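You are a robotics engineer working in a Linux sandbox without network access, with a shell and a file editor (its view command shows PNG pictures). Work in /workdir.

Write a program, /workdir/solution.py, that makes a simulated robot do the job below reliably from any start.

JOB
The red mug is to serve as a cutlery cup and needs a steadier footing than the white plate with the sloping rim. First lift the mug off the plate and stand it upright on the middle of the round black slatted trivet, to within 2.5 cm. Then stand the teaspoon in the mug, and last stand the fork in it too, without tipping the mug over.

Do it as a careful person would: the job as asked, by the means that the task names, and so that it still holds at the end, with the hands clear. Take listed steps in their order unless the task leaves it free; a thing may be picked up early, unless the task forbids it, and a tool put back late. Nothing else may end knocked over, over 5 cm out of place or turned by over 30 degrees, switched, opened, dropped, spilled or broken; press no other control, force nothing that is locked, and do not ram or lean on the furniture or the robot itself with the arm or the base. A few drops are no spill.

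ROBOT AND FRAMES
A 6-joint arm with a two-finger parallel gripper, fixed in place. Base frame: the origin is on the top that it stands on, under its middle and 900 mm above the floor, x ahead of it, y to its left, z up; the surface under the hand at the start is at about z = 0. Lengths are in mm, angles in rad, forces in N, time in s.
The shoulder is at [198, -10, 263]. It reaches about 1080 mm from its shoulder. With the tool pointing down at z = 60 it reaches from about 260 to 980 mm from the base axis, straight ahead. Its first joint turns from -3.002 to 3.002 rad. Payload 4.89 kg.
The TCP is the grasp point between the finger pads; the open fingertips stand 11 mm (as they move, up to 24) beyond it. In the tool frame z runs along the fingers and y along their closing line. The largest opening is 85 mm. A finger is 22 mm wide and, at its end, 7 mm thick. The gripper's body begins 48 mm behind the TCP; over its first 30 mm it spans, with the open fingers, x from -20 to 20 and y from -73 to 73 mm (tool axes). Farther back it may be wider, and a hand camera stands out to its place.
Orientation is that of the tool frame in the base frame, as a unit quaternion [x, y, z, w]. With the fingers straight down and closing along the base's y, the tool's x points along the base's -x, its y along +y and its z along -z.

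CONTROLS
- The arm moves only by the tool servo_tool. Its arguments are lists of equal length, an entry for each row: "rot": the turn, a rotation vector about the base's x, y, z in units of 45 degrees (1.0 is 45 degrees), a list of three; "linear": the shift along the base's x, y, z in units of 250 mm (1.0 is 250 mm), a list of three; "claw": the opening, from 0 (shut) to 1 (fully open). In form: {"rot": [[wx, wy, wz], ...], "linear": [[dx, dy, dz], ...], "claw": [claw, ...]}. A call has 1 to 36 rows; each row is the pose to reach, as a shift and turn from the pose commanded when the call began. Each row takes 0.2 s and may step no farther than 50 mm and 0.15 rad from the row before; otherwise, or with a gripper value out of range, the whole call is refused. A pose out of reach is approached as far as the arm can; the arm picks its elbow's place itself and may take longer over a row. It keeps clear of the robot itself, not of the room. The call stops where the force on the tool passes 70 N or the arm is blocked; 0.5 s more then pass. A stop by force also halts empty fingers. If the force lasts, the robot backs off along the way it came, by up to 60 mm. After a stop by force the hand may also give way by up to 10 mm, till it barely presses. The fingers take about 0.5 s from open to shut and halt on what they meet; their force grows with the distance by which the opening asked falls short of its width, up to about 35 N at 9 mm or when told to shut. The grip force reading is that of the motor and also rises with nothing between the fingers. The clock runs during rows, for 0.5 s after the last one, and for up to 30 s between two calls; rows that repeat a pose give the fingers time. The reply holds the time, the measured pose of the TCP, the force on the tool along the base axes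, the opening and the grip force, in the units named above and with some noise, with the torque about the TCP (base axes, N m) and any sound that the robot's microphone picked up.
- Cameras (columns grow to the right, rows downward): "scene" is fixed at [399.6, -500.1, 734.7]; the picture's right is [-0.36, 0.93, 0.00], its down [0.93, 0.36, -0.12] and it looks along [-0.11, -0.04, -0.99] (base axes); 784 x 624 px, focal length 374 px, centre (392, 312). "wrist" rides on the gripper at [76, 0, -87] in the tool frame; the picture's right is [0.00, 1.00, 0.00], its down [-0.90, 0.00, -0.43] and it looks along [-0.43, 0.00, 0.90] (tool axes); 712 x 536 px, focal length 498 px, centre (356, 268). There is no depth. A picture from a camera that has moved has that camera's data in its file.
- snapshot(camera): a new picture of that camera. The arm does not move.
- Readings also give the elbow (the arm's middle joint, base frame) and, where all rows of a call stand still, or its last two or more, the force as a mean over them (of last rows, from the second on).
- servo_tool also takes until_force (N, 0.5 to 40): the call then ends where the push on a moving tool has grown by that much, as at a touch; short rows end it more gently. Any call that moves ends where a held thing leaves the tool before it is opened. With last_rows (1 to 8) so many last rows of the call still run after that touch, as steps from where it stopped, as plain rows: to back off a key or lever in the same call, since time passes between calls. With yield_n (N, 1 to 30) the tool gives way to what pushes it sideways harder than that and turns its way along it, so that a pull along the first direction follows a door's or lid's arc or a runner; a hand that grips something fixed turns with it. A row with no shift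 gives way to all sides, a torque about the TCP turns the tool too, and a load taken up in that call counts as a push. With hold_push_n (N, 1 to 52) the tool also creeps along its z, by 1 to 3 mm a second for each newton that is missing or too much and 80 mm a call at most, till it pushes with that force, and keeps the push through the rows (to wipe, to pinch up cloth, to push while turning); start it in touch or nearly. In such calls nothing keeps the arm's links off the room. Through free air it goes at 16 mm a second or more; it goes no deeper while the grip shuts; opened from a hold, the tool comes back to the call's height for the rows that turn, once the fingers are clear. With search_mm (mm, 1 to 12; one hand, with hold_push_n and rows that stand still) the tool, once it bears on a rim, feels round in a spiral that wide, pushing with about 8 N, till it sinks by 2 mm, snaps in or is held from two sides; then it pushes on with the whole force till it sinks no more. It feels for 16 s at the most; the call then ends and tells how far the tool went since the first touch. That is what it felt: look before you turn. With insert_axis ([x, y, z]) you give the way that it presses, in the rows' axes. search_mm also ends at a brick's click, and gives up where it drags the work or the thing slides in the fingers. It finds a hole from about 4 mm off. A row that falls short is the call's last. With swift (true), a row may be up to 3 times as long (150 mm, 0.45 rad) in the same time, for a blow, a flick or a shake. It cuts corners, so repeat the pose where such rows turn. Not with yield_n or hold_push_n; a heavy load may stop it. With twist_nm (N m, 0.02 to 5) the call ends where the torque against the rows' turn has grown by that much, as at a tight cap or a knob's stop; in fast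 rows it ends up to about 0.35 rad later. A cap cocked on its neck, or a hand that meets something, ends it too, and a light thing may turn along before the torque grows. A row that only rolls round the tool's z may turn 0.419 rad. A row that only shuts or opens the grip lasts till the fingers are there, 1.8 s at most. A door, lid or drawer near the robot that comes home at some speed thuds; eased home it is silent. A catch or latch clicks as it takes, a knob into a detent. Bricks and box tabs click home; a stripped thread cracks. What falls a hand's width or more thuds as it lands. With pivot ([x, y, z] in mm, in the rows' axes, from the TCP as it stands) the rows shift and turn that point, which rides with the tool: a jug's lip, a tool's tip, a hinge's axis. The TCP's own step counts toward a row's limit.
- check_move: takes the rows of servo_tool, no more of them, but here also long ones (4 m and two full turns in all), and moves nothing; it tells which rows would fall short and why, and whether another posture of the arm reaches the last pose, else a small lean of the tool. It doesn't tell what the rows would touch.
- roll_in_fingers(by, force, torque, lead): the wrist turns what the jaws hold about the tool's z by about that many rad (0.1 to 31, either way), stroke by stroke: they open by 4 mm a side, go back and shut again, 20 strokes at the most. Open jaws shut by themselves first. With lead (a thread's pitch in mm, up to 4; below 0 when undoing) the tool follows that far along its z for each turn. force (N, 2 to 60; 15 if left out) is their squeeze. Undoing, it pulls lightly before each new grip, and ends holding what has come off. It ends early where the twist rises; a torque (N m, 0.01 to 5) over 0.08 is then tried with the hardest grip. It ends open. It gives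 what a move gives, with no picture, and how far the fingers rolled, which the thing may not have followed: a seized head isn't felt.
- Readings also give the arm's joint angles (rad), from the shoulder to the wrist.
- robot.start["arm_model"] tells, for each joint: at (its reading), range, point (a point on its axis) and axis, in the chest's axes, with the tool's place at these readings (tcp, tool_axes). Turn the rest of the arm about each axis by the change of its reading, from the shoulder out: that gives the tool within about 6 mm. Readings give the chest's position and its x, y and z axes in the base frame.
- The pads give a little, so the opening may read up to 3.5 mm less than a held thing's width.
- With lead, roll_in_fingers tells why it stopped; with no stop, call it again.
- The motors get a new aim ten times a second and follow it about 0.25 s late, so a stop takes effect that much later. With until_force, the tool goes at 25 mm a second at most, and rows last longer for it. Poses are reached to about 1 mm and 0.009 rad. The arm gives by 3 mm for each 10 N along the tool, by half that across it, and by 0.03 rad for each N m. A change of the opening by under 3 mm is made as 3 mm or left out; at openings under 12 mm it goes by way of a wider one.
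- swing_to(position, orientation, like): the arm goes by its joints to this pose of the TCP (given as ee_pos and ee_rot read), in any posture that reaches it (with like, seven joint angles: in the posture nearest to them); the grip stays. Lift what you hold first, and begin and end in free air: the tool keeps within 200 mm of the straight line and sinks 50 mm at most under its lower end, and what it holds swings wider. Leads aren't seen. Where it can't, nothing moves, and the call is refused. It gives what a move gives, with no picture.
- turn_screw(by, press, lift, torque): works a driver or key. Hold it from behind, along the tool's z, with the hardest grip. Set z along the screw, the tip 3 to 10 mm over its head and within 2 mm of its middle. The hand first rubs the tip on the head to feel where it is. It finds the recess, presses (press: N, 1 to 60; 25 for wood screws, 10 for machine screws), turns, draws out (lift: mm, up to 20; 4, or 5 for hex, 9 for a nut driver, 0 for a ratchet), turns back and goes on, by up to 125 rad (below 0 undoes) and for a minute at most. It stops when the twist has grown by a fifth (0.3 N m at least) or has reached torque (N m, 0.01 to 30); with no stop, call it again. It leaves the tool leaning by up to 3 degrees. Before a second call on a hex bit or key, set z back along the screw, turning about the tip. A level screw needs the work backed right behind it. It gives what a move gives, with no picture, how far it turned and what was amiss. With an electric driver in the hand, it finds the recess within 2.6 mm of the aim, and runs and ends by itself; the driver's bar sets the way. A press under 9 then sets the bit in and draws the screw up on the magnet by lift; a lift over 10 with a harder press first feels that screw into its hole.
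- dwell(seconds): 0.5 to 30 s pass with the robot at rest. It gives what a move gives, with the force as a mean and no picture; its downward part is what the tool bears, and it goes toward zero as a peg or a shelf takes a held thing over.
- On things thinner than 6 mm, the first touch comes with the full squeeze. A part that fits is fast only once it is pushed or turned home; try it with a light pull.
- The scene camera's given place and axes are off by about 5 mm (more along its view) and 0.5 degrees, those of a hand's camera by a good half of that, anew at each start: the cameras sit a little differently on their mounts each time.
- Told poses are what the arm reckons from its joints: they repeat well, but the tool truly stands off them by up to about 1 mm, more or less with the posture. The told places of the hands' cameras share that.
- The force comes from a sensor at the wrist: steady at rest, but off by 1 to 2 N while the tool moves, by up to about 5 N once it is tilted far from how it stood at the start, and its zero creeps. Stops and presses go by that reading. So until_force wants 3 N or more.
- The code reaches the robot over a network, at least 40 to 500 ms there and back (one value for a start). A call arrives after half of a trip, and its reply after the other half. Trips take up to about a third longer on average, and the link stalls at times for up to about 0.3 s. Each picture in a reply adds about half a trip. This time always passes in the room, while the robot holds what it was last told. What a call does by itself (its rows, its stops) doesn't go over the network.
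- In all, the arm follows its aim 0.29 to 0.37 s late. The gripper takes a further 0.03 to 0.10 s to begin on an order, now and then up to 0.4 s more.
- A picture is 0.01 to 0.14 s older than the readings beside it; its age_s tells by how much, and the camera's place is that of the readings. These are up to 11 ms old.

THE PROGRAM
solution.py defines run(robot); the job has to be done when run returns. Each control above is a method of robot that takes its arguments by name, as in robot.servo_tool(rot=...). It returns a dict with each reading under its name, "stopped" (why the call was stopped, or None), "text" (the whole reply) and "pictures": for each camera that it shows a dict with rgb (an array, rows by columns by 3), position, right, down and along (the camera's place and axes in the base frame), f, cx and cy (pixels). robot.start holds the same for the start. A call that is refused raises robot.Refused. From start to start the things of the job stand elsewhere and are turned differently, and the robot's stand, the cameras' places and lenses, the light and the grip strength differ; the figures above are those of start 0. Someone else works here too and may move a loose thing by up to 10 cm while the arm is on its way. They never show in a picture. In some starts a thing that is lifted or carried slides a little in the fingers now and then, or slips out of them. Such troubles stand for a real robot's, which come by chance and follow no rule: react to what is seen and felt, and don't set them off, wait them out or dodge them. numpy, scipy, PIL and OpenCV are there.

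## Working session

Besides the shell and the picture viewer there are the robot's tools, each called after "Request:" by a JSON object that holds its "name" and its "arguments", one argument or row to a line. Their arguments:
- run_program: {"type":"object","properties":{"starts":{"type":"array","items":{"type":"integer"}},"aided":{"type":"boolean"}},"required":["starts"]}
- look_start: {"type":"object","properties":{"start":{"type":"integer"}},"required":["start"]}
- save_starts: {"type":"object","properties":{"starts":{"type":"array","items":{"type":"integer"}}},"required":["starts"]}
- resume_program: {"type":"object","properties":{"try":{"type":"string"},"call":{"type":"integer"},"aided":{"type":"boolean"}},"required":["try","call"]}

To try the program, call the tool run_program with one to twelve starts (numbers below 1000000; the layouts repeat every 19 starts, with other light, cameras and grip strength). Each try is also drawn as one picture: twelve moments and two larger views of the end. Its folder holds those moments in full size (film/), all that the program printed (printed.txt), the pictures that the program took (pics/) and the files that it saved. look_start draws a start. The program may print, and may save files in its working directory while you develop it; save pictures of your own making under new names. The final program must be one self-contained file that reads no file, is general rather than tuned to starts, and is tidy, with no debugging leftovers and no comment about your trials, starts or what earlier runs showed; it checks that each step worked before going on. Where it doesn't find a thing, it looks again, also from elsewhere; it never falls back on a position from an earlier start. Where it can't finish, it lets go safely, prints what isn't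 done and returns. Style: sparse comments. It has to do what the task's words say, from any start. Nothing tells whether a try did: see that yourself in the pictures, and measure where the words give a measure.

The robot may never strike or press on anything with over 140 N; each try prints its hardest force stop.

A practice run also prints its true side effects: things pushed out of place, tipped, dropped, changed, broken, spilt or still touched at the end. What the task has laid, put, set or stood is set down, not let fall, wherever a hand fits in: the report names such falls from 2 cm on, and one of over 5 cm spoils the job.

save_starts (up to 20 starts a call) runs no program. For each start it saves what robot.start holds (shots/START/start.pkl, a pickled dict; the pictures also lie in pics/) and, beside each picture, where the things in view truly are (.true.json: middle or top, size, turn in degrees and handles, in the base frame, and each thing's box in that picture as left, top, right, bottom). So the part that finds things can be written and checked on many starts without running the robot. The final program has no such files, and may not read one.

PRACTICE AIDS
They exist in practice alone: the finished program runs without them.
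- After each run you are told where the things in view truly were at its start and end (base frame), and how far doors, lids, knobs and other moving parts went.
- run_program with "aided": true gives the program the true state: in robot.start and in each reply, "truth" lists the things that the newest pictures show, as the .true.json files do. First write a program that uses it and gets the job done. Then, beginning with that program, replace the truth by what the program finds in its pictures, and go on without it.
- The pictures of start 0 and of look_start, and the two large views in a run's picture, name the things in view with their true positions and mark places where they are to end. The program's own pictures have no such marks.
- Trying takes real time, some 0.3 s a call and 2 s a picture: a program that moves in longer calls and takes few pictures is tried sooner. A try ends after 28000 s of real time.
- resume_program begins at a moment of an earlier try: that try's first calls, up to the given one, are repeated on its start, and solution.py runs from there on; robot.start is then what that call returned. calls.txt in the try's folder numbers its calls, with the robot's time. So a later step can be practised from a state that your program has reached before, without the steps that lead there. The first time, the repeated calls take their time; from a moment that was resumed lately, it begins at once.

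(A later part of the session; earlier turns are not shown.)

Request:
{"name": "run_program", "arguments": {
  "starts": [12,9,18,2],
  "aided": true
}}

```text
start 12: the program ran to its end; ended at 224 s after 141 calls; force stops 0; side effects: clean teaspoon is still touched; picture: runs/016_start12/film.png
truly, at the start (base frame, mm): mug middle [532.0, -231.0, 54.0], turned -180.0 degrees; trivet middle [752.0, 87.0, 9.0], turned 91.0 degrees; teaspoon middle [365.0, 41.0, 7.0], turned -129.0 degrees; clean mug top [550.0, -231.0, 13.0], turned -180.0 degrees; fork middle [305.0, -106.0, 11.0], turned -24.0 degrees; dinner plate middle [589.0, -230.0, 13.0], turned -180.0 degrees; egg cup middle [369.0, -350.0, 31.0], turned 180.0 degrees
truly, at the end (base frame, mm): mug middle [739.0, 88.0, 66.0], turned 178.0 degrees; trivet middle [752.0, 87.0, 9.0], turned 91.0 degrees; teaspoon middle [367.0, 50.0, 52.0], turned -127.0 degrees; clean mug top [757.0, 87.0, 25.0], turned 178.0 degrees; fork middle [305.0, -106.0, 11.0], turned -24.0 degrees; dinner plate middle [589.0, -230.0, 13.0], turned 180.0 degrees; egg cup middle [369.0, -350.0, 31.0], turned 180.0 degrees
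Setback: stopped in row 6: the held thing left the tool; the commanded pose is now the measured one.
Setback: a finger met the mug's rim.
Setback: the mug does not come to rest on the trivet.
Setback: stopped in row 6: the held thing left the tool; the commanded pose is now the measured one.
Traceback (most recent call last):
  File "solution.py", line 1623, in run
    _run(Proxy())
    ~~~~^^^^^^^^^
  File "solution.py", line 1523, in run
    steps[0][1]()
    ~~~~~~~~~~~^^
  File "solution.py", line 1413, in stand_piece
    self.put_in_mug(hold)
    ~~~~~~~~~~~~~~~^^^^^^
  File "solution.py", line 1482, in put_in_mug
    arm.take_first(plan_carries(arm, stand))
                   ~~~~~~~~~~~~^^^^^^^^^^^^
  File "solution.py", line 1040, in plan_carries
    Rs = rolled(UP, yaw[:, None] * t ** 1.5) @ R0
         ~~~~~~^^^^^^^^^^^^^^^^^^^^^^^^^^^^^
  File "solution.py", line 105, in rolled
    return Rotation.from_rotvec(axis * np.asarray(angle)[..., None]).as_matrix()
           ~~~~~~~~~~~~~~~~~~~~^^^^^^^^^^^^^^^^^^^^^^^^^^^^^^^^^^^^^
  File "scipy/spatial/transform/_rotation.pyx", line 1280, in scipy.spatial.transform._rotation.Rotation.from_rotvec
ValueError: Expected `rot_vec` to have shape (3,) or (N, 3), got (288, 20, 3)

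start 9: the program ran to its end; ended at 116 s after 62 calls; force stops 0; side effects: clean teaspoon is still touched; picture: runs/016_start9/film.png
truly, at the start (base frame, mm): mug middle [530.0, -144.0, 54.0], turned -180.0 degrees; trivet middle [661.0, 160.0, 9.0], turned 116.0 degrees; teaspoon middle [412.0, 168.0, 7.0], turned -162.0 degrees; clean mug top [548.0, -144.0, 13.0], turned -180.0 degrees; fork middle [317.0, 26.0, 11.0], turned -12.0 degrees; dinner plate middle [565.0, -130.0, 13.0], turned 180.0 degrees; egg cup middle [345.0, -250.0, 31.0], turned 180.0 degrees
truly, at the end (base frame, mm): mug middle [642.0, 157.0, 66.0], turned 177.0 degrees; trivet middle [661.0, 160.0, 9.0], turned 116.0 degrees; teaspoon middle [412.0, 166.0, 52.0], turned -163.0 degrees; clean mug top [660.0, 156.0, 25.0], turned 177.0 degrees; fork middle [317.0, 26.0, 11.0], turned -12.0 degrees; dinner plate middle [565.0, -131.0, 13.0], turned -180.0 degrees
Setback: stopped in row 6: the held thing left the tool; the commanded pose is now the measured one.
Traceback (most recent call last):
  File "solution.py", line 1623, in run
    _run(Proxy())
    ~~~~^^^^^^^^^
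  File "solution.py", line 1523, in run
    steps[0][1]()
    ~~~~~~~~~~~^^
  File "solution.py", line 1413, in stand_piece
    self.put_in_mug(hold)
    ~~~~~~~~~~~~~~~^^^^^^
  File "solution.py", line 1482, in put_in_mug
    arm.take_first(plan_carries(arm, stand))
                   ~~~~~~~~~~~~^^^^^^^^^^^^
  File "solution.py", line 1040, in plan_carries
    Rs = rolled(UP, yaw[:, None] * t ** 1.5) @ R0
         ~~~~~~^^^^^^^^^^^^^^^^^^^^^^^^^^^^^
  File "solution.py", line 105, in rolled
    return Rotation.from_rotvec(axis * np.asarray(angle)[..., None]).as_matrix()
           ~~~~~~~~~~~~~~~~~~~~^^^^^^^^^^^^^^^^^^^^^^^^^^^^^^^^^^^^^
  File "scipy/spatial/transform/_rotation.pyx", line 1280, in scipy.spatial.transform._rotation.Rotation.from_rotvec
ValueError: Expected `rot_vec` to have shape (3,) or (N, 3), got (288, 20, 3)

start 18: the program ran to its end; ended at 77 s after 44 calls; force stops 0; side effects: clean teaspoon is still touched; picture: runs/016_start18/film.png
truly, at the start (base frame, mm): mug middle [42.0, -484.0, 54.0], turned 90.0 degrees; trivet middle [298.0, -616.0, 9.0], turned 89.0 degrees; teaspoon middle [265.0, -291.0, 7.0], turned -125.0 degrees; fork middle [50.0, -269.0, 11.0], turned -15.0 degrees; dinner plate middle [20.0, -482.0, 13.0], turned 90.0 degrees; egg cup middle [-100.0, -262.0, 31.0], turned 90.0 degrees
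truly, at the end (base frame, mm): mug middle [296.0, -600.0, 66.0], turned 90.0 degrees; trivet middle [298.0, -616.0, 9.0], turned 89.0 degrees; teaspoon middle [265.0, -292.0, 52.0], turned -126.0 degrees; clean mug top [296.0, -618.0, 25.0], turned 90.0 degrees; fork middle [50.0, -269.0, 11.0], turned -15.0 degrees; dinner plate middle [20.0, -482.0, 13.0], turned 90.0 degrees; egg cup middle [-100.0, -262.0, 31.0], turned 90.0 degrees
Traceback (most recent call last):
  File "solution.py", line 1623, in run
    _run(Proxy())
    ~~~~^^^^^^^^^
  File "solution.py", line 1523, in run
    steps[0][1]()
    ~~~~~~~~~~~^^
  File "solution.py", line 1413, in stand_piece
    self.put_in_mug(hold)
    ~~~~~~~~~~~~~~~^^^^^^
  File "solution.py", line 1482, in put_in_mug
    arm.take_first(plan_carries(arm, stand))
                   ~~~~~~~~~~~~^^^^^^^^^^^^
  File "solution.py", line 1040, in plan_carries
    Rs = rolled(UP, yaw[:, None] * t ** 1.5) @ R0
         ~~~~~~^^^^^^^^^^^^^^^^^^^^^^^^^^^^^
  File "solution.py", line 105, in rolled
    return Rotation.from_rotvec(axis * np.asarray(angle)[..., None]).as_matrix()
           ~~~~~~~~~~~~~~~~~~~~^^^^^^^^^^^^^^^^^^^^^^^^^^^^^^^^^^^^^
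  File "scipy/spatial/transform/_rotation.pyx", line 1280, in scipy.spatial.transform._rotation.Rotation.from_rotvec
ValueError: Expected `rot_vec` to have shape (3,) or (N, 3), got (288, 20, 3)

start 2: the program ran to its end; ended at 104 s after 56 calls; force stops 0; side effects: clean teaspoon is still touched; picture: runs/016_start2/film.png
truly, at the start (base frame, mm): mug middle [419.0, -88.0, 54.0], turned -180.0 degrees; trivet middle [575.0, 197.0, 9.0], turned 123.0 degrees; teaspoon middle [286.0, 217.0, 7.0], turned -99.0 degrees; clean mug top [437.0, -88.0, 13.0], turned -180.0 degrees; fork middle [242.0, 28.0, 11.0], turned 91.0 degrees; dinner plate middle [440.0, -80.0, 13.0], turned 180.0 degrees
truly, at the end (base frame, mm): mug middle [556.0, 194.0, 66.0], turned -180.0 degrees; trivet middle [575.0, 197.0, 9.0], turned 123.0 degrees; teaspoon middle [339.0, 206.0, 51.0], turned -95.0 degrees; clean mug top [574.0, 194.0, 25.0], turned -180.0 degrees; fork middle [242.0, 28.0, 11.0], turned 91.0 degrees; dinner plate middle [440.0, -80.0, 13.0], turned -180.0 degrees; egg cup middle [220.0, -200.0, 31.0], turned 180.0 degrees
Setback: the teaspoon is not between the fingers.
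Traceback (most recent call last):
  File "solution.py", line 1623, in run
    _run(Proxy())
    ~~~~^^^^^^^^^
  File "solution.py", line 1523, in run
    steps[0][1]()
    ~~~~~~~~~~~^^
  File "solution.py", line 1413, in stand_piece
    self.put_in_mug(hold)
    ~~~~~~~~~~~~~~~^^^^^^
  File "solution.py", line 1482, in put_in_mug
    arm.take_first(plan_carries(arm, stand))
                   ~~~~~~~~~~~~^^^^^^^^^^^^
  File "solution.py", line 1040, in plan_carries
    Rs = rolled(UP, yaw[:, None] * t ** 1.5) @ R0
         ~~~~~~^^^^^^^^^^^^^^^^^^^^^^^^^^^^^
  File "solution.py", line 105, in rolled
    return Rotation.from_rotvec(axis * np.asarray(angle)[..., None]).as_matrix()
           ~~~~~~~~~~~~~~~~~~~~^^^^^^^^^^^^^^^^^^^^^^^^^^^^^^^^^^^^^
  File "scipy/spatial/transform/_rotation.pyx", line 1280, in scipy.spatial.transform._rotation.Rotation.from_rotvec
ValueError: Expected `rot_vec` to have shape (3,) or (N, 3), got (288, 20, 3)
```

```bash
cd /workdir/dev && cat b.sh && wc -l src/*.py && cat src/10_head.py src/20_model.py src/22_arm.py
```

```text
cd /workdir/dev; cat src/10_head.py src/20_model.py src/22_arm.py src/25_sight.py src/26_find.py src/30_plan.py src/40_job.py > sol.py
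if [ "$1" == final ]; then cp sol.py ../solution.py; else cat sol.py src/95_trace.py $1 > ../solution.py; fi
  213 src/10_head.py
  155 src/20_model.py
  155 src/22_arm.py
  215 src/25_sight.py
  179 src/26_find.py
  154 src/30_plan.py
   31 src/35_plan2.py
  465 src/40_job.py
  183 src/90_aided.py
   20 src/91_calib.py
   10 src/92_touch.py
   92 src/95_trace.py
 1872 total
"""Stand the red mug on the trivet, then stand the teaspoon and the fork in it.

Lengths are in mm and angles in rad, in the base frame unless a name says otherwise.
"""
import contextlib
import copy
import itertools
from dataclasses import dataclass
from functools import cache, cached_property, partial

import cv2
import numpy as np
from scipy import ndimage
from scipy.spatial.transform import Rotation

UP = np.array([0.0, 0.0, 1.0])

MUG_R, MUG_GLAZE, MUG_WALL, MUG_H, MUG_DEPTH, MUG_HANDLE = 39.0, 38.3, 3.0, 95.0, 88.0, 77.0
TRIVET_R, TRIVET_H = 90.0, 18.0
PLATE_R, PLATE_H = 134.0, 25.0
PLATE_SECTION = (72.0, 90.0, PLATE_R), (6.0, 17.0, PLATE_H)
EGG_CUP_R, EGG_CUP_H = 25.0, 62.0

# Rows: place along the piece (handle to head), half width, and how far its edge stands out on the face's side.
PROFILES = {
    "teaspoon": np.array([
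        (-70, 1.5, -5.4), (-68, 3.3, -5.5), (-64, 4.4, -5.6), (-52, 4.4, -5.8), (-40, 4.1, -4.4),
        (-20, 3.3, -0.3), (0, 2.5, 3.5), (15, 2.0, 5.7), (22, 2.0, 5.4), (25, 2.6, 4.7),
        (28, 7.0, 3.5), (33, 11.0, 2.8), (40, 13.7, 2.5), (47, 14.5, 2.5), (55, 13.0, 2.3),
        (63, 9.0, 2.2), (68, 5.0, 2.0), (70, 2.0, 2.0)]),
    "fork": np.array([
        (-97.5, 1.5, -4.5), (-95.5, 4.0, -4.6), (-91, 5.6, -5.0), (-80, 5.6, -5.7), (-60, 5.2, -4.2),
        (-40, 4.4, -1.5), (-20, 3.2, 1.2), (0, 2.3, 3.5), (12, 2.2, 4.5), (18, 3.2, 4.3),
        (25, 6.3, 3.4), (33, 9.8, 1.5), (40, 11.7, -0.4), (48, 12.3, -3.0), (60, 11.7, -5.8),
        (70, 11.5, -4.0), (80, 11.4, 1.0), (90, 11.3, 8.0), (97.5, 11.2, 13.5)]),
}
# The rolls about its length at which a piece can lie: face up, face down, on either edge.
RESTS = {"teaspoon": (0, np.pi), "fork": (0, np.pi, 1.73, -1.73)}
HOLLOWS = {"teaspoon": ((25, 36, 47, 58, 70), (0, 6.5, 8.5, 6.5, 0)), "fork": ((0, 1), (0, 0))}
HEAD_START, BALANCE_POINT = 22.0, 5.0

SHOULDER = np.array([60.0, 0.0, 263.0])
UPPER_ARM, FOREARM, UPPER_OFFSET, WRIST_OFFSET, WRIST_LINK, TOOL_LINK = 425, 392, 138, 133, 100, 242
ROLL_LIMIT = 3.0
PEDESTAL = np.array([(-128.0, -228.0, 60.0), (144.0, 123.0, 100.0)])
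MAST = np.array([-95.0, -190.0])
CAMERA_IN_TOOL = np.array([76.0, 0.0, -87.0])
CAMERA_PITCH = 0.445
FULL_OPENING = 85.0
RULED_OUT = 50.0


class Setback(Exception):
    """A step did not work; the job looks again and retries."""


class Missing(Setback):
    """A thing was looked for all over the counter in vain."""


# ---------------------------------------------------------------- geometry

def unit(v):
    v = np.asarray(v, float)
    return v / np.maximum(np.linalg.norm(v, axis=-1, keepdims=True), 1e-9)


def dot(a, b):
    return np.sum(a * b, axis=-1)


def length(v):
    return np.linalg.norm(v, axis=-1)


def apart(a, b):
    """Distance as seen from above."""
    return length(a[..., :2] - b[..., :2])


def heading(angle):
    return np.stack([np.cos(angle), np.sin(angle), np.zeros_like(angle, float)], -1)


def bearing(v):
    return np.arctan2(v[..., 1], v[..., 0])


def at_height(xy, z):
    return np.array([xy[0], xy[1], z], float)


def circle(radius, count=72):
    return radius * heading(np.linspace(0, 2 * np.pi, count, endpoint=False))


def frame(z, x):
    """Rotation matrices with the given z axis and their x axis nearest to x."""
    z = unit(z)
    x = unit(x - z * dot(x, z)[..., None])
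    return np.stack(np.broadcast_arrays(x, np.cross(z, x), z), -1)


def rolled(axis, angle):
    return Rotation.from_rotvec(axis * np.asarray(angle)[..., None]).as_matrix()


def turn_between(R0, R1):
    return np.arccos(np.clip((np.sum(R0 * R1, axis=(-1, -2)) - 1) / 2, -1, 1))


def place(points, p, R):
    return points @ np.swapaxes(R, -1, -2) + p[..., None, :]


def grid(*axes):
    return np.array(list(itertools.product(*axes)), float).T


def to_segment(points, a, b):
    a, b = a[..., None, :], b[..., None, :]
    t = np.clip(dot(points - a, b - a) / dot(b - a, b - a), 0, 1)
    return length(points - a - t[..., None] * (b - a))


def beyond(*excess):
    """Signed distance to a solid, given how far a point lies outside each of its bounds."""
    excess = np.stack(np.broadcast_arrays(*excess), -1)
    return length(np.maximum(excess, 0)) + np.minimum(excess.max(-1), 0)


def outside_hull(hull, points):
    """Signed distance, as seen from above, to the convex hull of some points."""
    ways = circle(1, 48).T
    return (points @ ways - (hull @ ways).max(0)).max(-1)


# ---------------------------------------------------------------- things

@dataclass
class Round:
    """A round thing: the middle of its top, its radius and, for the mug, its handle's bearing."""
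    top: np.ndarray
    radius: float
    handle: float = None


@dataclass
class Piece:
    """A piece of cutlery; the axes are handle to head, across, and face."""
    name: str
    origin: np.ndarray
    axes: np.ndarray

    @property
    def half_length(self):
        return PROFILES[self.name][-1, 0]

    def half_width(self, s):
        return np.interp(s, *PROFILES[self.name][:, :2].T)

    def spine(self, s):
        return self.origin + own_spine(self.name, s) @ self.axes.T

    def ends(self):
        return self.spine([-self.half_length, self.half_length])

    def balls(self):
        s = np.linspace(-self.half_length, self.half_length, 22)
        across = np.maximum(self.half_width(s) - 2, 0)[:, None] * self.axes[:, 1]
        points = np.vstack([self.spine(s) + across, self.spine(s) - across])
        return np.c_[points, np.full(len(points), 2.0)]

    def carried_to(self, p, R):
        return Piece(self.name, p + R @ self.origin, R @ self.axes)

    def seen_from(self, p, R):
        return Piece(self.name, R.T @ (self.origin - p), R.T @ self.axes)


def own_spine(name, s):
    s = np.asarray(s, float)
    return np.stack([s, 0 * s, np.interp(s, *PROFILES[name][:, ::2].T)], -1)


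def lying(name, ground, x, y, yaw, roll):
    """Origins and axes of a piece that has settled on the ground; a roll of pi is face down."""
    s = np.linspace(-1, 1, 25) * PROFILES[name][-1, 0]
    facing = np.cos(roll)[:, None]
    bulge = np.hypot(np.interp(s, *HOLLOWS[name]) * np.maximum(facing, 0),
                     np.interp(s, *PROFILES[name][:, :2].T) * np.sin(roll)[:, None])
    underside = facing * own_spine(name, s)[:, 2] - bulge - 1
    along, middle = heading(yaw), np.stack([x, y, 0 * x], -1)
    needed = ground(middle[:, None] + s[:, None] * along[:, None]) - underside
    slopes = np.linspace(-0.45, 0.45, 61)
    rises = (needed[:, None] - slopes[:, None] * (s - BALANCE_POINT)).max(-1)
    slope = slopes[rises.argmin(-1)]
    origins = middle + (rises.min(-1) - slope * BALANCE_POINT)[:, None] * UP
    along = unit(along + slope[:, None] * UP)
    return origins, rolled(along, roll) @ frame(UP - along * along[:, 2:], along)


def standing(name, end, mug, rim_way, foot_way, foot_reach, roll):
    """Origins and axes of a piece in the mug, leaning on its rim; end is the lower one (1: head)."""
    half = PROFILES[name][-1, 0]
    tip, rest = own_spine(name, [end * half, end * (half - 108)])
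    rest[2] -= np.interp(rest[0], *HOLLOWS[name])
    foot = mug.top + heading(foot_way) * foot_reach[:, None] - (MUG_DEPTH - 2) * UP
    shaft = unit(mug.top + heading(rim_way) * (MUG_R - MUG_WALL - 2) - foot)
    axes = rolled(shaft, roll) @ frame(shaft, UP) @ frame(rest - tip, UP).T
    return foot - axes @ tip, axes


# ---------------------------------------------------------------- arm and room

def fingertip(opening):
    """How far the fingertips stand beyond the TCP."""
    return np.interp(opening, [0, 15, 34, 51, 68, 85], [23.8, 23.8, 22.8, 20.4, 16.4, 10.7])


def hand_balls(opening):
    """Balls (x, y, z, radius) in the tool frame: those of the fingers, and of the rest."""
    tip, half = fingertip(opening), opening / 2
    share = opening / FULL_OPENING
    fingers, body = [], [(83, 0, -98, 21), (55, 0, -115, 12), (0, 0, -70, 24)]
    for side, x in itertools.product((-1, 1), (-1, 1)):
        fingers += [(7 * x, side * (half + 4), tip - back, 4.5) for back in (4.5, 15, 26)]
        body += [(6 * x, side * (half + 7), tip - 42, 9),
                 (8 * x, side * (half + 24), tip - 50, 11),
                 (8 * x, side * (56 + 7 * share), -68 - 24 * share, 11),
                 (-40, side * 10, -99 + 10 * x, 17)]
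    body += [(0, 0, z, 41) for z in (-112, -150, -195, -242, -270)]
    return np.array(fingers, float), np.array(body, float)


def posture(p, R):
    """The arm's link points for tool poses, with the elbow up and the wrist unflipped."""
    z = R[..., 2]
    w3 = p - TOOL_LINK * z
    reach = np.maximum(apart(w3, SHOULDER), WRIST_OFFSET + 1)
    pan = bearing(w3 - SHOULDER) - np.arcsin(WRIST_OFFSET / reach)
    out, left = heading(pan), heading(pan + np.pi / 2)
    link = unit(np.cross(z, left))
    w2 = w3 - WRIST_LINK * link
    w1 = w2 - WRIST_OFFSET * left
    span = length(w1 - SHOULDER)
    bend = (UPPER_ARM ** 2 + span ** 2 - FOREARM ** 2) / (2 * UPPER_ARM * span)
    rise = np.arctan2((w1 - SHOULDER)[..., 2], dot(w1 - SHOULDER, out))
    rise = (rise + np.arccos(np.clip(bend, -1, 1)))[..., None]
    elbow = SHOULDER + UPPER_ARM * (out * np.cos(rise) + UP * np.sin(rise))
    roll = np.arctan2(dot(R[..., 1], link), -dot(R[..., 0], link))
    return dict(w1=w1, w2=w2, elbow=elbow, left=left, link=link, span=span, roll=roll,
                aslant=np.abs(dot(z, left)))


def with_roll(p, z, roll):
    """Tool orientations with the given z axis and reading of the last joint."""
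    link = posture(p, frame(z, heading(0.3)))["link"]
    return frame(z, -link * np.cos(roll)[..., None] - np.cross(z, link) * np.sin(roll)[..., None])


def to_pedestal(points):
    outside = np.abs(points - PEDESTAL.mean(0)) - np.ptp(PEDESTAL, axis=0) / 2
    return beyond(*np.moveaxis(outside, -1, 0))


def surface(name, thing, off):
    """The height of a round thing at a distance from its middle."""
    return np.interp(off, *PLATE_SECTION) if name == "plate" else thing.top[2]


class Room:
    """What is known to stand on the counter, and how far the counter and the room are known to reach."""

    def __init__(self, start, camera):
        self.things = {}
        self.on_counter = np.vstack([grid(*PEDESTAL.T).T, start])
        self.in_air = np.vstack([camera, start + circle(70, 12)])

    def counter(self):
        """Points whose hull lies on the counter."""
        points = [self.on_counter]
        for thing in self.things.values():
            points.append(thing.top + circle(thing.radius, 24) if isinstance(thing, Round) else thing.ends())
        return np.vstack(points)

    def ahead(self, points):
        """How far points lie from the arm's base towards the stretch of counter where the work is."""
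        tops = [thing.top for thing in self.things.values() if isinstance(thing, Round)]
        return (points - SHOULDER) @ unit((np.mean(tops + [self.on_counter[-1]], 0) - SHOULDER) * [1, 1, 0])

    def includes(self, points, margin):
        return (outside_hull(self.counter(), points) < margin) & (self.ahead(points) > 60)

    def overhang(self, points, radii):
        # Walls are flat, so whatever lies between places in the room is in the room too.
        return (outside_hull(np.vstack([self.counter(), self.in_air]), points) + radii).max(-1)

    def ground(self, points, margin=0.0, on=("plate", "trivet")):
        height = np.zeros(points.shape[:-1])
        for name in on:
            if name in self.things:
                thing = self.things[name]
                off = apart(points, thing.top)
                height = np.where(off < thing.radius + margin, surface(name, thing, off), height)
        return height

    def is_under_plate(self, piece):
        points = piece.balls()[:, :3]
        return bool((self.ground(points, 3, ("plate",)) - points[:, 2]).max() > 8)

    def gap(self, points, radii, skip=()):
        """Least distance from balls to the things on the counter and to the pedestal."""
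        gap = to_pedestal(points)
        for name, thing in self.things.items():
            if name in skip:
                continue
            if isinstance(thing, Piece):
                stations = thing.spine(np.linspace(-1, 1, 7) * thing.half_length)
                widths = thing.half_width(np.linspace(-5 / 6, 5 / 6, 6) * thing.half_length)
                for a, b, width in zip(stations, stations[1:], widths):
                    gap = np.minimum(gap, to_segment(points, a, b) - width)
                continue
            off = apart(points, thing.top)
            above = points[..., 2] - surface(name, thing, off)
            if thing.handle is None:
                gap = np.minimum(gap, beyond(off - thing.radius, above))
            else:
                ear = thing.top + heading(thing.handle) * (MUG_HANDLE - 18)
                gap = np.minimum(gap, beyond(np.abs(off - MUG_R + MUG_WALL / 2) - MUG_WALL / 2, above))
                gap = np.minimum(gap, beyond(apart(points, ear) - 18, above + 6))
        return (gap - radii).min(-1)

    def assess(self, p, R, opening, load=None, skip=()):
        """Margins of tool poses: to the arm itself, of the fingers, body and load, to the walls."""
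        fingers, body = hand_balls(opening)
        arm = posture(p, R)
        w1, left = arm["w1"], arm["left"]
        hand = place(body[:, :3], p, R)
        links = np.stack([arm["w2"], arm["w2"] - 25 * arm["link"], arm["w2"] + 25 * left,
                          w1, w1 - 20 * left, w1 + 60 * left,
                          *(w1 + t * (arm["elbow"] - w1) for t in (0.2, 0.4, 0.6))], -2)
        points = np.concatenate([hand, links], -2)
        radii = np.r_[body[:, 3], np.full(links.shape[-2], 43.0)]
        shoulder = SHOULDER + UPPER_OFFSET * left
        outer = slice(len(body) + 3)
        own = np.min([
            (to_segment(points, shoulder, arm["elbow"] + UPPER_OFFSET * left) - radii)[..., outer].min(-1) - 78,
            (to_segment(points, SHOULDER, shoulder + 20 * left) - radii)[..., outer].min(-1) - 84,
            (to_segment(hand, w1, arm["elbow"]) - body[:, 3]).min(-1) - 60,
            (to_segment(points, at_height(SHOULDER, 0), SHOULDER) - radii).min(-1) - 98,
            (apart(points, MAST) - radii).min(-1) - 41,
            (to_pedestal(points) - radii).min(-1) - 5,
            arm["span"] - 152, 800 - arm["span"],
            150 * (ROLL_LIMIT - np.abs(arm["roll"])), 300 * (0.92 - arm["aslant"])], 0)
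        tips = place(fingers[:, :3], p, R)
        margins = dict(own=own, roll=arm["roll"], fingers=self.gap(tips, fingers[:, 3], skip),
                       body=np.minimum(self.gap(points, radii, skip), (points[..., 2] - radii).min(-1)),
                       overhang=self.overhang(points, radii), load=np.full(own.shape, 99.0),
                       low=(tips[..., 2] - fingers[:, 3]).min(-1))
        if load is not None:
            held = place(load[:, :3], p, R)
            margins["load"] = self.gap(held, load[:, 3], skip)
            margins["low"] = np.minimum(margins["low"], (held[..., 2] - load[:, 3]).min(-1))
            margins["overhang"] = np.maximum(margins["overhang"], self.overhang(held, load[:, 3]))
        return margins


def lack(margin, wanted):
    return np.maximum(wanted - margin, 0)


def hazard(m, fingers=8, body=18, load=6):
    """A cost that is zero where all margins are ample and steep where they run out."""
    cost = 2 * RULED_OUT * (m["own"] < 0) + lack(m["own"], 0) + 0.05 * lack(m["own"], 30)
    for key, wanted in (("fingers", fingers), ("body", body), ("load", load)):
        cost = cost + 6 * (lack(m[key], wanted) / wanted) ** 2 + RULED_OUT * (m[key] < 0)
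    return cost + 0.06 * np.maximum(m["overhang"] + 12, 0)


def ranked(cost, R, count):
    """Indices of cheap options, the cheapest first and each turned away from those before it."""
    order = np.where(cost < RULED_OUT, cost, np.inf)
    for _ in range(count):
        i = np.argmin(order)
        if np.isinf(order[i]):
            return
        yield i
        order += 3 * np.exp(-(turn_between(R, R[i]) / 0.25) ** 2)
        order[i] = np.inf


def line(p0, R0, p1, R1, step=10.0):
    turn = Rotation.from_matrix(R1 @ R0.T).as_rotvec()
    n = int(max(length(p1 - p0) / step, length(turn) / 0.05)) + 1
    t = np.linspace(0, 1, n + 1)[1:, None]
    return p0 + t * (p1 - p0), Rotation.from_rotvec(t * turn).as_matrix() @ R0


def outward(p):
    return unit((p - SHOULDER) * [1, 1, 0])


def sweep(p0, R0, p1, R1, bulge):
    """A path on which the last joint turns evenly, bowed away from the arm's base by bulge."""
    rolls = posture(np.array([p0, p1]), np.array([R0, R1]))["roll"]
    n = int(max(length(p1 - p0) / 20, abs(rolls[1] - rolls[0]) / 0.1, length(R1[:, 2] - R0[:, 2]) / 0.07)) + 2
    t = np.linspace(0, 1, n + 1)[1:, None]
    p = p0 + t * (p1 - p0)
    p = p + outward(p) * bulge * np.sin(np.pi * t)
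    z = unit(R0[:, 2] + t * (R1[:, 2] - R0[:, 2]))
    return p, with_roll(p, z, rolls[0] + t[:, 0] * (rolls[1] - rolls[0]))


def join(*paths):
    return tuple(np.concatenate(part) for part in zip(*paths))


class Arm:
    def __init__(self, robot, room):
        self.robot, self.room = robot, room
        self.state = robot.start
        self.opening = FULL_OPENING
        self.load = None

    @property
    def p(self):
        return np.array(self.state["ee_pos"], float)

    @property
    def R(self):
        return Rotation.from_quat(self.state["ee_rot"]).as_matrix()

    @property
    def width(self):
        return float(self.state["gripper_width"])

    def snapshot(self, camera):
        return self.robot.snapshot(camera=camera)["pictures"][camera]

    def rows(self, p, R):
        turns = Rotation.from_matrix(R @ self.R.T).as_rotvec()
        for before, turn in zip(turns, turns[1:]):
            if length(turn - before) > np.pi:
                turn -= 2 * np.pi * unit(turn)
        return dict(rot=(turns / (np.pi / 4)).tolist(), linear=((p - self.p) / 250).tolist(),
                    claw=[self.opening / FULL_OPENING] * len(p))

    def can_follow(self, path):
        keep = np.unique(np.linspace(0, len(path[0]) - 1, 36).round().astype(int))
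        return "fall short" not in self.robot.check_move(**self.rows(path[0][keep], path[1][keep]))["text"]

    def follow(self, path, speed, **options):
        """Go along a path at up to speed mm a row; returns whether a touch ended it."""
        p, R = join((self.p[None], self.R[None]), path)
        turns = Rotation.from_matrix(R[1:] @ np.swapaxes(R[:-1], 1, 2)).as_rotvec()
        steps = np.maximum(length(np.diff(p, axis=0)) / speed, length(turns) / max(speed / 320, 0.02))
        clock = np.r_[0, np.cumsum(steps + 1e-6)]
        n = int(np.ceil(clock[-1])) + (0 if options else 2)
        eased = np.minimum(1, 0.4 * np.minimum(np.arange(1, n + 1), np.arange(n, 0, -1)))
        paces = np.ones(n) if options else eased
        index = np.interp(np.cumsum(paces) / paces.sum() * clock[-1], clock, np.arange(len(p)))
        i = np.minimum(index.astype(int), len(turns) - 1)
        share = (index - i)[:, None]
        p, R = p[i] + share * (p[i + 1] - p[i]), Rotation.from_rotvec(share * turns[i]).as_matrix() @ R[i]
        for part in np.array_split(np.arange(n), (n + 25) // 26):
            self.state = self.robot.servo_tool(**self.rows(p[part], R[part]), **options)
            stopped = self.state["stopped"]
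            if stopped and options and "as was asked" in stopped:
                return True
            if stopped or length(self.p - p[part[-1]]) > 6:
                raise Setback(stopped or "the arm fell short")
        return False

    def shift(self, offset, speed=15.0):
        self.follow(line(self.p, self.R, self.p + offset, self.R), speed)

    def feel(self, p, R, speed=5.0):
        """Go straight to a pose, but stop at a touch; returns whether there was one."""
        return self.follow(line(self.p, self.R, p, R), speed, until_force=3.5)

    def grip(self, opening):
        self.opening = opening
        self.state = self.robot.servo_tool(rot=[[0, 0, 0]] * 2, linear=[[0, 0, 0]] * 2,
                                           claw=[opening / FULL_OPENING] * 2)

    def routes(self, p1, R1):
        """Paths from here to a pose that keep clear of what is known, the best first."""
        p0, R0 = self.p, self.R
        assess = partial(self.room.assess, opening=max(self.opening, self.width), load=self.load)
        ends = assess(np.array([p0, p1]), np.array([R0, R1]))
        inside = {key: min(0, ends[key][0] - 2) for key in ("own", "fingers", "body", "load")}
        wanted = {key: np.clip(ends[key].min(), 3, 22) for key in ("fingers", "body", "load")}
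        levels = [0] + [z for z in (90, 140, 190, 240, 300) if z > min(p0[2], p1[2])]
        found = []
        for level, bulge, away in itertools.product(levels, (0, 50, 110), (0, 70)):
            a, b = (at_height(p, max(p[2], level)) + outward(p) * away * (apart(p, SHOULDER) < 420) for p in (p0, p1))
            path = join(line(p0, R0, a, R0, 20), sweep(a, R0, b, R1, bulge), line(b, R1, p1, R1, 20))
            m = assess(*path)
            m.update({key: m[key] - depth for key, depth in inside.items()})
            cost = hazard(m, **wanted).max() + lack(m["low"], min(ends["low"].min() - 1, 25)).max()
            cost += RULED_OUT * (np.abs(np.diff(m["roll"])).max() > 1)
            if self.load is not None:
                held = path[0] + path[1] @ self.load[:, :3].mean(0)
                cost += 0.03 * lack(-outside_hull(self.room.counter(), held), 0.5 * held[:, 2]).max()
            found.append((cost + 0.002 * length(np.diff(path[0], axis=0)).sum(), path))
        found = {round(cost, 3): path for cost, path in found if cost < RULED_OUT}
        return [found[cost] for cost in sorted(found)]

    def take_first(self, paths, onward=None):
        """Follow the first path that the arm can, and from whose end it can go straight on; returns whether it went."""
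        for path in paths:
            p, R = path[0][-1], path[1][-1]
            if self.can_follow(path if onward is None else join(path, line(p, R, onward, R))):
                self.follow(path, 35.0 if self.load is None else 26.0)
                return True
        return False

    def travel(self, p, R, onward=None):
        routes = self.routes(p, R)
        return self.take_first(routes[:2] + routes[3::5], onward)
```

```bash
cd /workdir/dev && cat src/30_plan.py
```

```text
# ---------------------------------------------------------------- plans

MUG_GRIP, MUG_HOVER, MUG_LIFT = 20.0, 72.0, 38.0
PIECE_HOVER = 75.0
# Where a piece may be held: the end that is to go down (1: head), the place along it, and a cost.
HOLDS = {"teaspoon": ((-1, 12, 0), (1, -20, 1), (1, -36, 1.5), (1, -55, 3), (-1, 47, 5)),
         "fork": ((-1, 6, 0), (1, -20, 2), (1, -40, 2.5), (1, -72, 4), (-1, 48, 5))}


@dataclass
class Grasp:
    """The tool's pose at a grasp, the way out from it and the opening to come in with."""
    p: np.ndarray
    R: np.ndarray
    way_out: np.ndarray
    opening: float


@dataclass
class Hold(Grasp):
    """A grasp of a piece: the end to go down, the place along it, how deep the pads take it, its pose in the tool."""
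    end: int
    station: float
    bite: float
    piece: Piece
    cost: float


@dataclass
class Stand:
    """How a held piece goes into the mug: the tool's places over it and in it, and its turn."""
    over: np.ndarray
    inside: np.ndarray
    R: np.ndarray
    cost: float


def plan_views(arm, target, distance, tried):
    """Tool poses from which the hand camera sees a point from that distance, away from tried places."""
    way, slope, spin = grid(np.radians(np.arange(0, 360, 30)), (0.05, 0.25, 0.45, 0.65), np.radians(np.arange(0, 360, 30)))
    sight = -UP * np.cos(slope)[:, None] - heading(way) * np.sin(slope)[:, None]
    R = frame(sight, heading(spin)) @ rolled(np.array([0, 1, 0]), CAMERA_PITCH - 0.08)
    eye = target - distance * sight
    p = eye - R @ CAMERA_IN_TOOL
    margins = arm.room.assess(p, R, FULL_OPENING, arm.load)
    cost = hazard(margins, 30, 30, 30) + lack(margins["low"], 120) + 3 * lack(-slope, -0.25) + 0.5 * slope
    cost += 0.2 * np.abs(margins["roll"] - posture(arm.p, arm.R)["roll"]) + 0.002 * length(p - arm.p)
    cost += 0.5 * np.arccos(-R[:, 2, 2]) + sum(0.04 * lack(length(eye - old), 90) for old in tried)
    cost += 0.1 * lack(to_pedestal(target + np.linspace(0, 1, 30)[:, None] * (eye - target)[:, None]).min(-1), 30)
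    return [(p[i], R[i]) for i in ranked(cost, R, 8)]


def plan_mug_grips(room):
    """Grips across the mug, clear of its handle, each with the tool's turn for setting it down."""
    mug = room.things["mug"]
    side, skew, tilt, turn = grid((0, np.pi), np.radians([0, -20, 20, -40, 40]), np.radians([0, -12, 12, -24, 24]),
                                  np.radians([0, -30, 30, -60, 60]))
    R0 = frame(-UP, heading(mug.handle + side + skew)) @ rolled(np.array([0, 1, 0]), tilt)
    R1 = rolled(UP, turn) @ R0
    p0, p1 = (np.tile(top - MUG_GRIP * UP, (len(R0), 1)) for top in (mug.top, room.things["trivet"].top + MUG_H * UP))
    start, hover, end = (room.assess(p, R, FULL_OPENING, skip=("mug",))
                         for p, R in ((p0, R0), (p0 - MUG_HOVER * R0[..., 2], R0), (p1, R1)))
    cost = np.abs(skew) + 0.7 * np.abs(turn) + 6 * np.abs(tilt) + 0.3 * (np.abs(start["roll"]) + np.abs(end["roll"]))
    cost += np.maximum(hazard(start), hazard(hover)) + hazard(end) + RULED_OUT * (np.abs(start["roll"] - end["roll"]) > 2.5)
    return [(Grasp(p0[i], R0[i], -R0[i, :, 2], FULL_OPENING), R1[i]) for i in ranked(cost, R0, 12)]


def mug_balls(mug):
    """Balls that outline the mug's foot and handle."""
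    foot = mug.top + circle(MUG_R - 5, 12) - (MUG_H - 5) * UP
    ear = mug.top + heading(mug.handle) * (MUG_HANDLE - 8) - np.array([[35], [60]]) * UP
    return np.vstack([foot, ear]), np.r_[np.full(12, 5.0), 9, 9]


def plan_holds(room, piece, failed):
    """Grasps of a lying piece, the best first. The hand leans towards the end that stays up."""
    tilt, roll, side, slant = grid(np.radians([0, 10, 20, 28, 36, 44, 52]), np.radians([0, -10, 10, -20, 20, -30, 30]),
                                   (1, -1), (0, 1))
    along = unit(piece.axes[:, 0] * [1, 1, 0])
    down = -UP * np.cos(roll)[:, None] + np.cross(UP, along) * np.sin(roll)[:, None]
    holds = []
    for (end, station, penalty), play in itertools.product(HOLDS[piece.name], (18, 10)):
        opening = 2 * piece.half_width(station + np.arange(-12, 13)).max() + play
        z = down * np.cos(tilt)[:, None] + end * along * np.sin(tilt)[:, None]
        R = frame(z, -side[:, None] * end * along)
        # The piece crosses the pads just inside their lower corners, and these just clear the ground.
        target = piece.spine(station) - (side * np.interp(tilt, [0, 0.2, 0.8], [0, 2, 7]))[:, None] * R[..., 0]
        corners = grid((-11, 11), np.array([-1, 0, 1]) * (opening / 2 + 7), [fingertip(0)]).T
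        bite = np.full(len(z), 12.0)
        for _ in range(3):
            tips = place(corners, target - (fingertip(0) - bite)[:, None] * z, R)
            bite -= lack((tips[..., 2] - room.ground(tips, 3)).min(-1), 1.0) / -z[:, 2]
        p = target - (fingertip(0) - bite)[:, None] * z
        way_out = np.where(slant[:, None] > 0, -z, UP)
        penalty += 3 * failed.count((piece.name, station))
        cost = penalty + 0.25 * (18 - play) + 0.15 * lack(bite, 6) ** 2 + RULED_OUT * (bite < -0.5)
        cost += 0.05 * lack(-np.abs(np.degrees(tilt) - 24), -4) + 6 * np.abs(roll) + 0.3 * (side < 0) + 0.05 * slant
        cost += np.max([hazard(room.assess(p + rise * way_out, R, width, skip=(piece.name,)))
                        for rise, width in ((0, opening), (25, opening), (PIECE_HOVER, FULL_OPENING))], 0)
        holds += [Hold(p[i], R[i], way_out[i], opening, end, station, bite[i], piece.seen_from(p[i], R[i]), cost[i])
                  for i in np.flatnonzero(cost < RULED_OUT)]
    if not holds:
        return []
    return [holds[i] for i in ranked(np.array([hold.cost for hold in holds]), np.array([hold.R for hold in holds]), 24)]


def plan_withdrawal(arm):
    """The level shift that draws a held piece out from under the plate's rim."""
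    way, distance = grid(np.radians(np.arange(0, 360, 10)), np.arange(8, 90, 4))
    shifts = heading(way) * distance[:, None] + UP
    margins = arm.room.assess(arm.p + shifts, np.tile(arm.R, (len(shifts), 1, 1)), arm.width, arm.load)
    return shifts[np.argmin(hazard(margins) + 0.1 * distance + lack(margins["load"], 0))]


def plan_carries(arm, stand):
    """Low paths that bring a held piece near the mug and turn it as it is to go in, well away from the counter's edges."""
    room, p0, R0 = arm.room, arm.p, arm.R
    turn = np.angle(np.exp(1j * (bearing(stand.R[:, 1]) - bearing(R0[:, 1]))))
    way, distance, yaw = grid(np.radians(np.arange(0, 360, 15)), (130, 170, 210, 260), (turn, turn - np.sign(turn) * 2 * np.pi, 0))
    goals = at_height(room.things["mug"].top, p0[2]) + heading(way) * distance[:, None]
    t = np.linspace(0, 1, 21)[1:]
    p = p0 + t[:, None] * (goals - p0)[:, None]
    Rs = rolled(UP, yaw[:, None] * t ** 1.5) @ R0
    margins = room.assess(p, Rs, arm.width, arm.load)
    depth = -outside_hull(room.counter(), p + Rs @ arm.load[:, :3].mean(0))
    cost = hazard(margins, 12, 18, 12).max(-1) + RULED_OUT * (np.abs(np.diff(margins["roll"])).max(-1) > 1)
    cost += 0.03 * lack(depth[:, -1], 150) + 0.02 * lack(depth, 60).mean(-1) + 0.01 * distance + 0.2 * np.abs(yaw)
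    cost += 0.8 * np.abs(margins["roll"][:, -1] - posture(stand.over, stand.R)["roll"])
    return [(p[i], Rs[i]) for i in np.argsort(cost)[:4] if cost[i] < 15]


def plan_stands(room, hold):
    """Ways to stand the held piece in the mug, leaning nearly as it will rest, the best first."""
    mug, piece = room.things["mug"], hold.piece
    tip = piece.spine(hold.end * piece.half_length)
    shaft = unit(tip - piece.spine(hold.end * (piece.half_length - 95)))
    way, lean, aside, lift = grid(np.radians(np.arange(0, 360, 15)), np.radians([12, 20, 27]), (-15, 0, 15), (3, 9))
    lower = -UP * np.cos(lean)[:, None] + heading(way) * np.sin(lean)[:, None]
    R = frame(lower, heading(way)) @ frame(shaft, -UP).T
    beside = mug.top + heading(way + np.pi / 2) * aside[:, None]
    foot = beside + heading(way) * (0.5 * MUG_DEPTH * np.tan(lean))[:, None] - UP * (MUG_DEPTH - lift)[:, None]
    inside, over = foot - R @ tip, beside + 22 * UP - R @ tip
    cost = 0.05 * (27 - np.degrees(lean)) + 0.06 * lift + 0.02 * np.abs(aside)
    cost += 0.03 * lack(-np.degrees(np.arccos(-R[:, 2, 2])), -45) + 0.2 * turn_between(R, hold.R)
    assess = partial(room.assess, R=R, skip=(piece.name, "trivet"))
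    margins = [assess(inside - back * R[..., 2], opening=hold.opening - 6) for back in (0, 45)]
    for share in np.linspace(0, 1, 5):
        m = assess(over + share * (inside - over), opening=hold.opening - 18, load=piece.balls())
        # Brushing past what is in the mug already is allowed, at a price.
        margins.append(dict(m, load=np.maximum(m["load"], 0)))
    cost += np.max([hazard(m, fingers=7, body=12, load=8) for m in margins], 0)
    return [Stand(over[i], inside[i], R[i], cost[i]) for i in ranked(cost, R, 14)]
```

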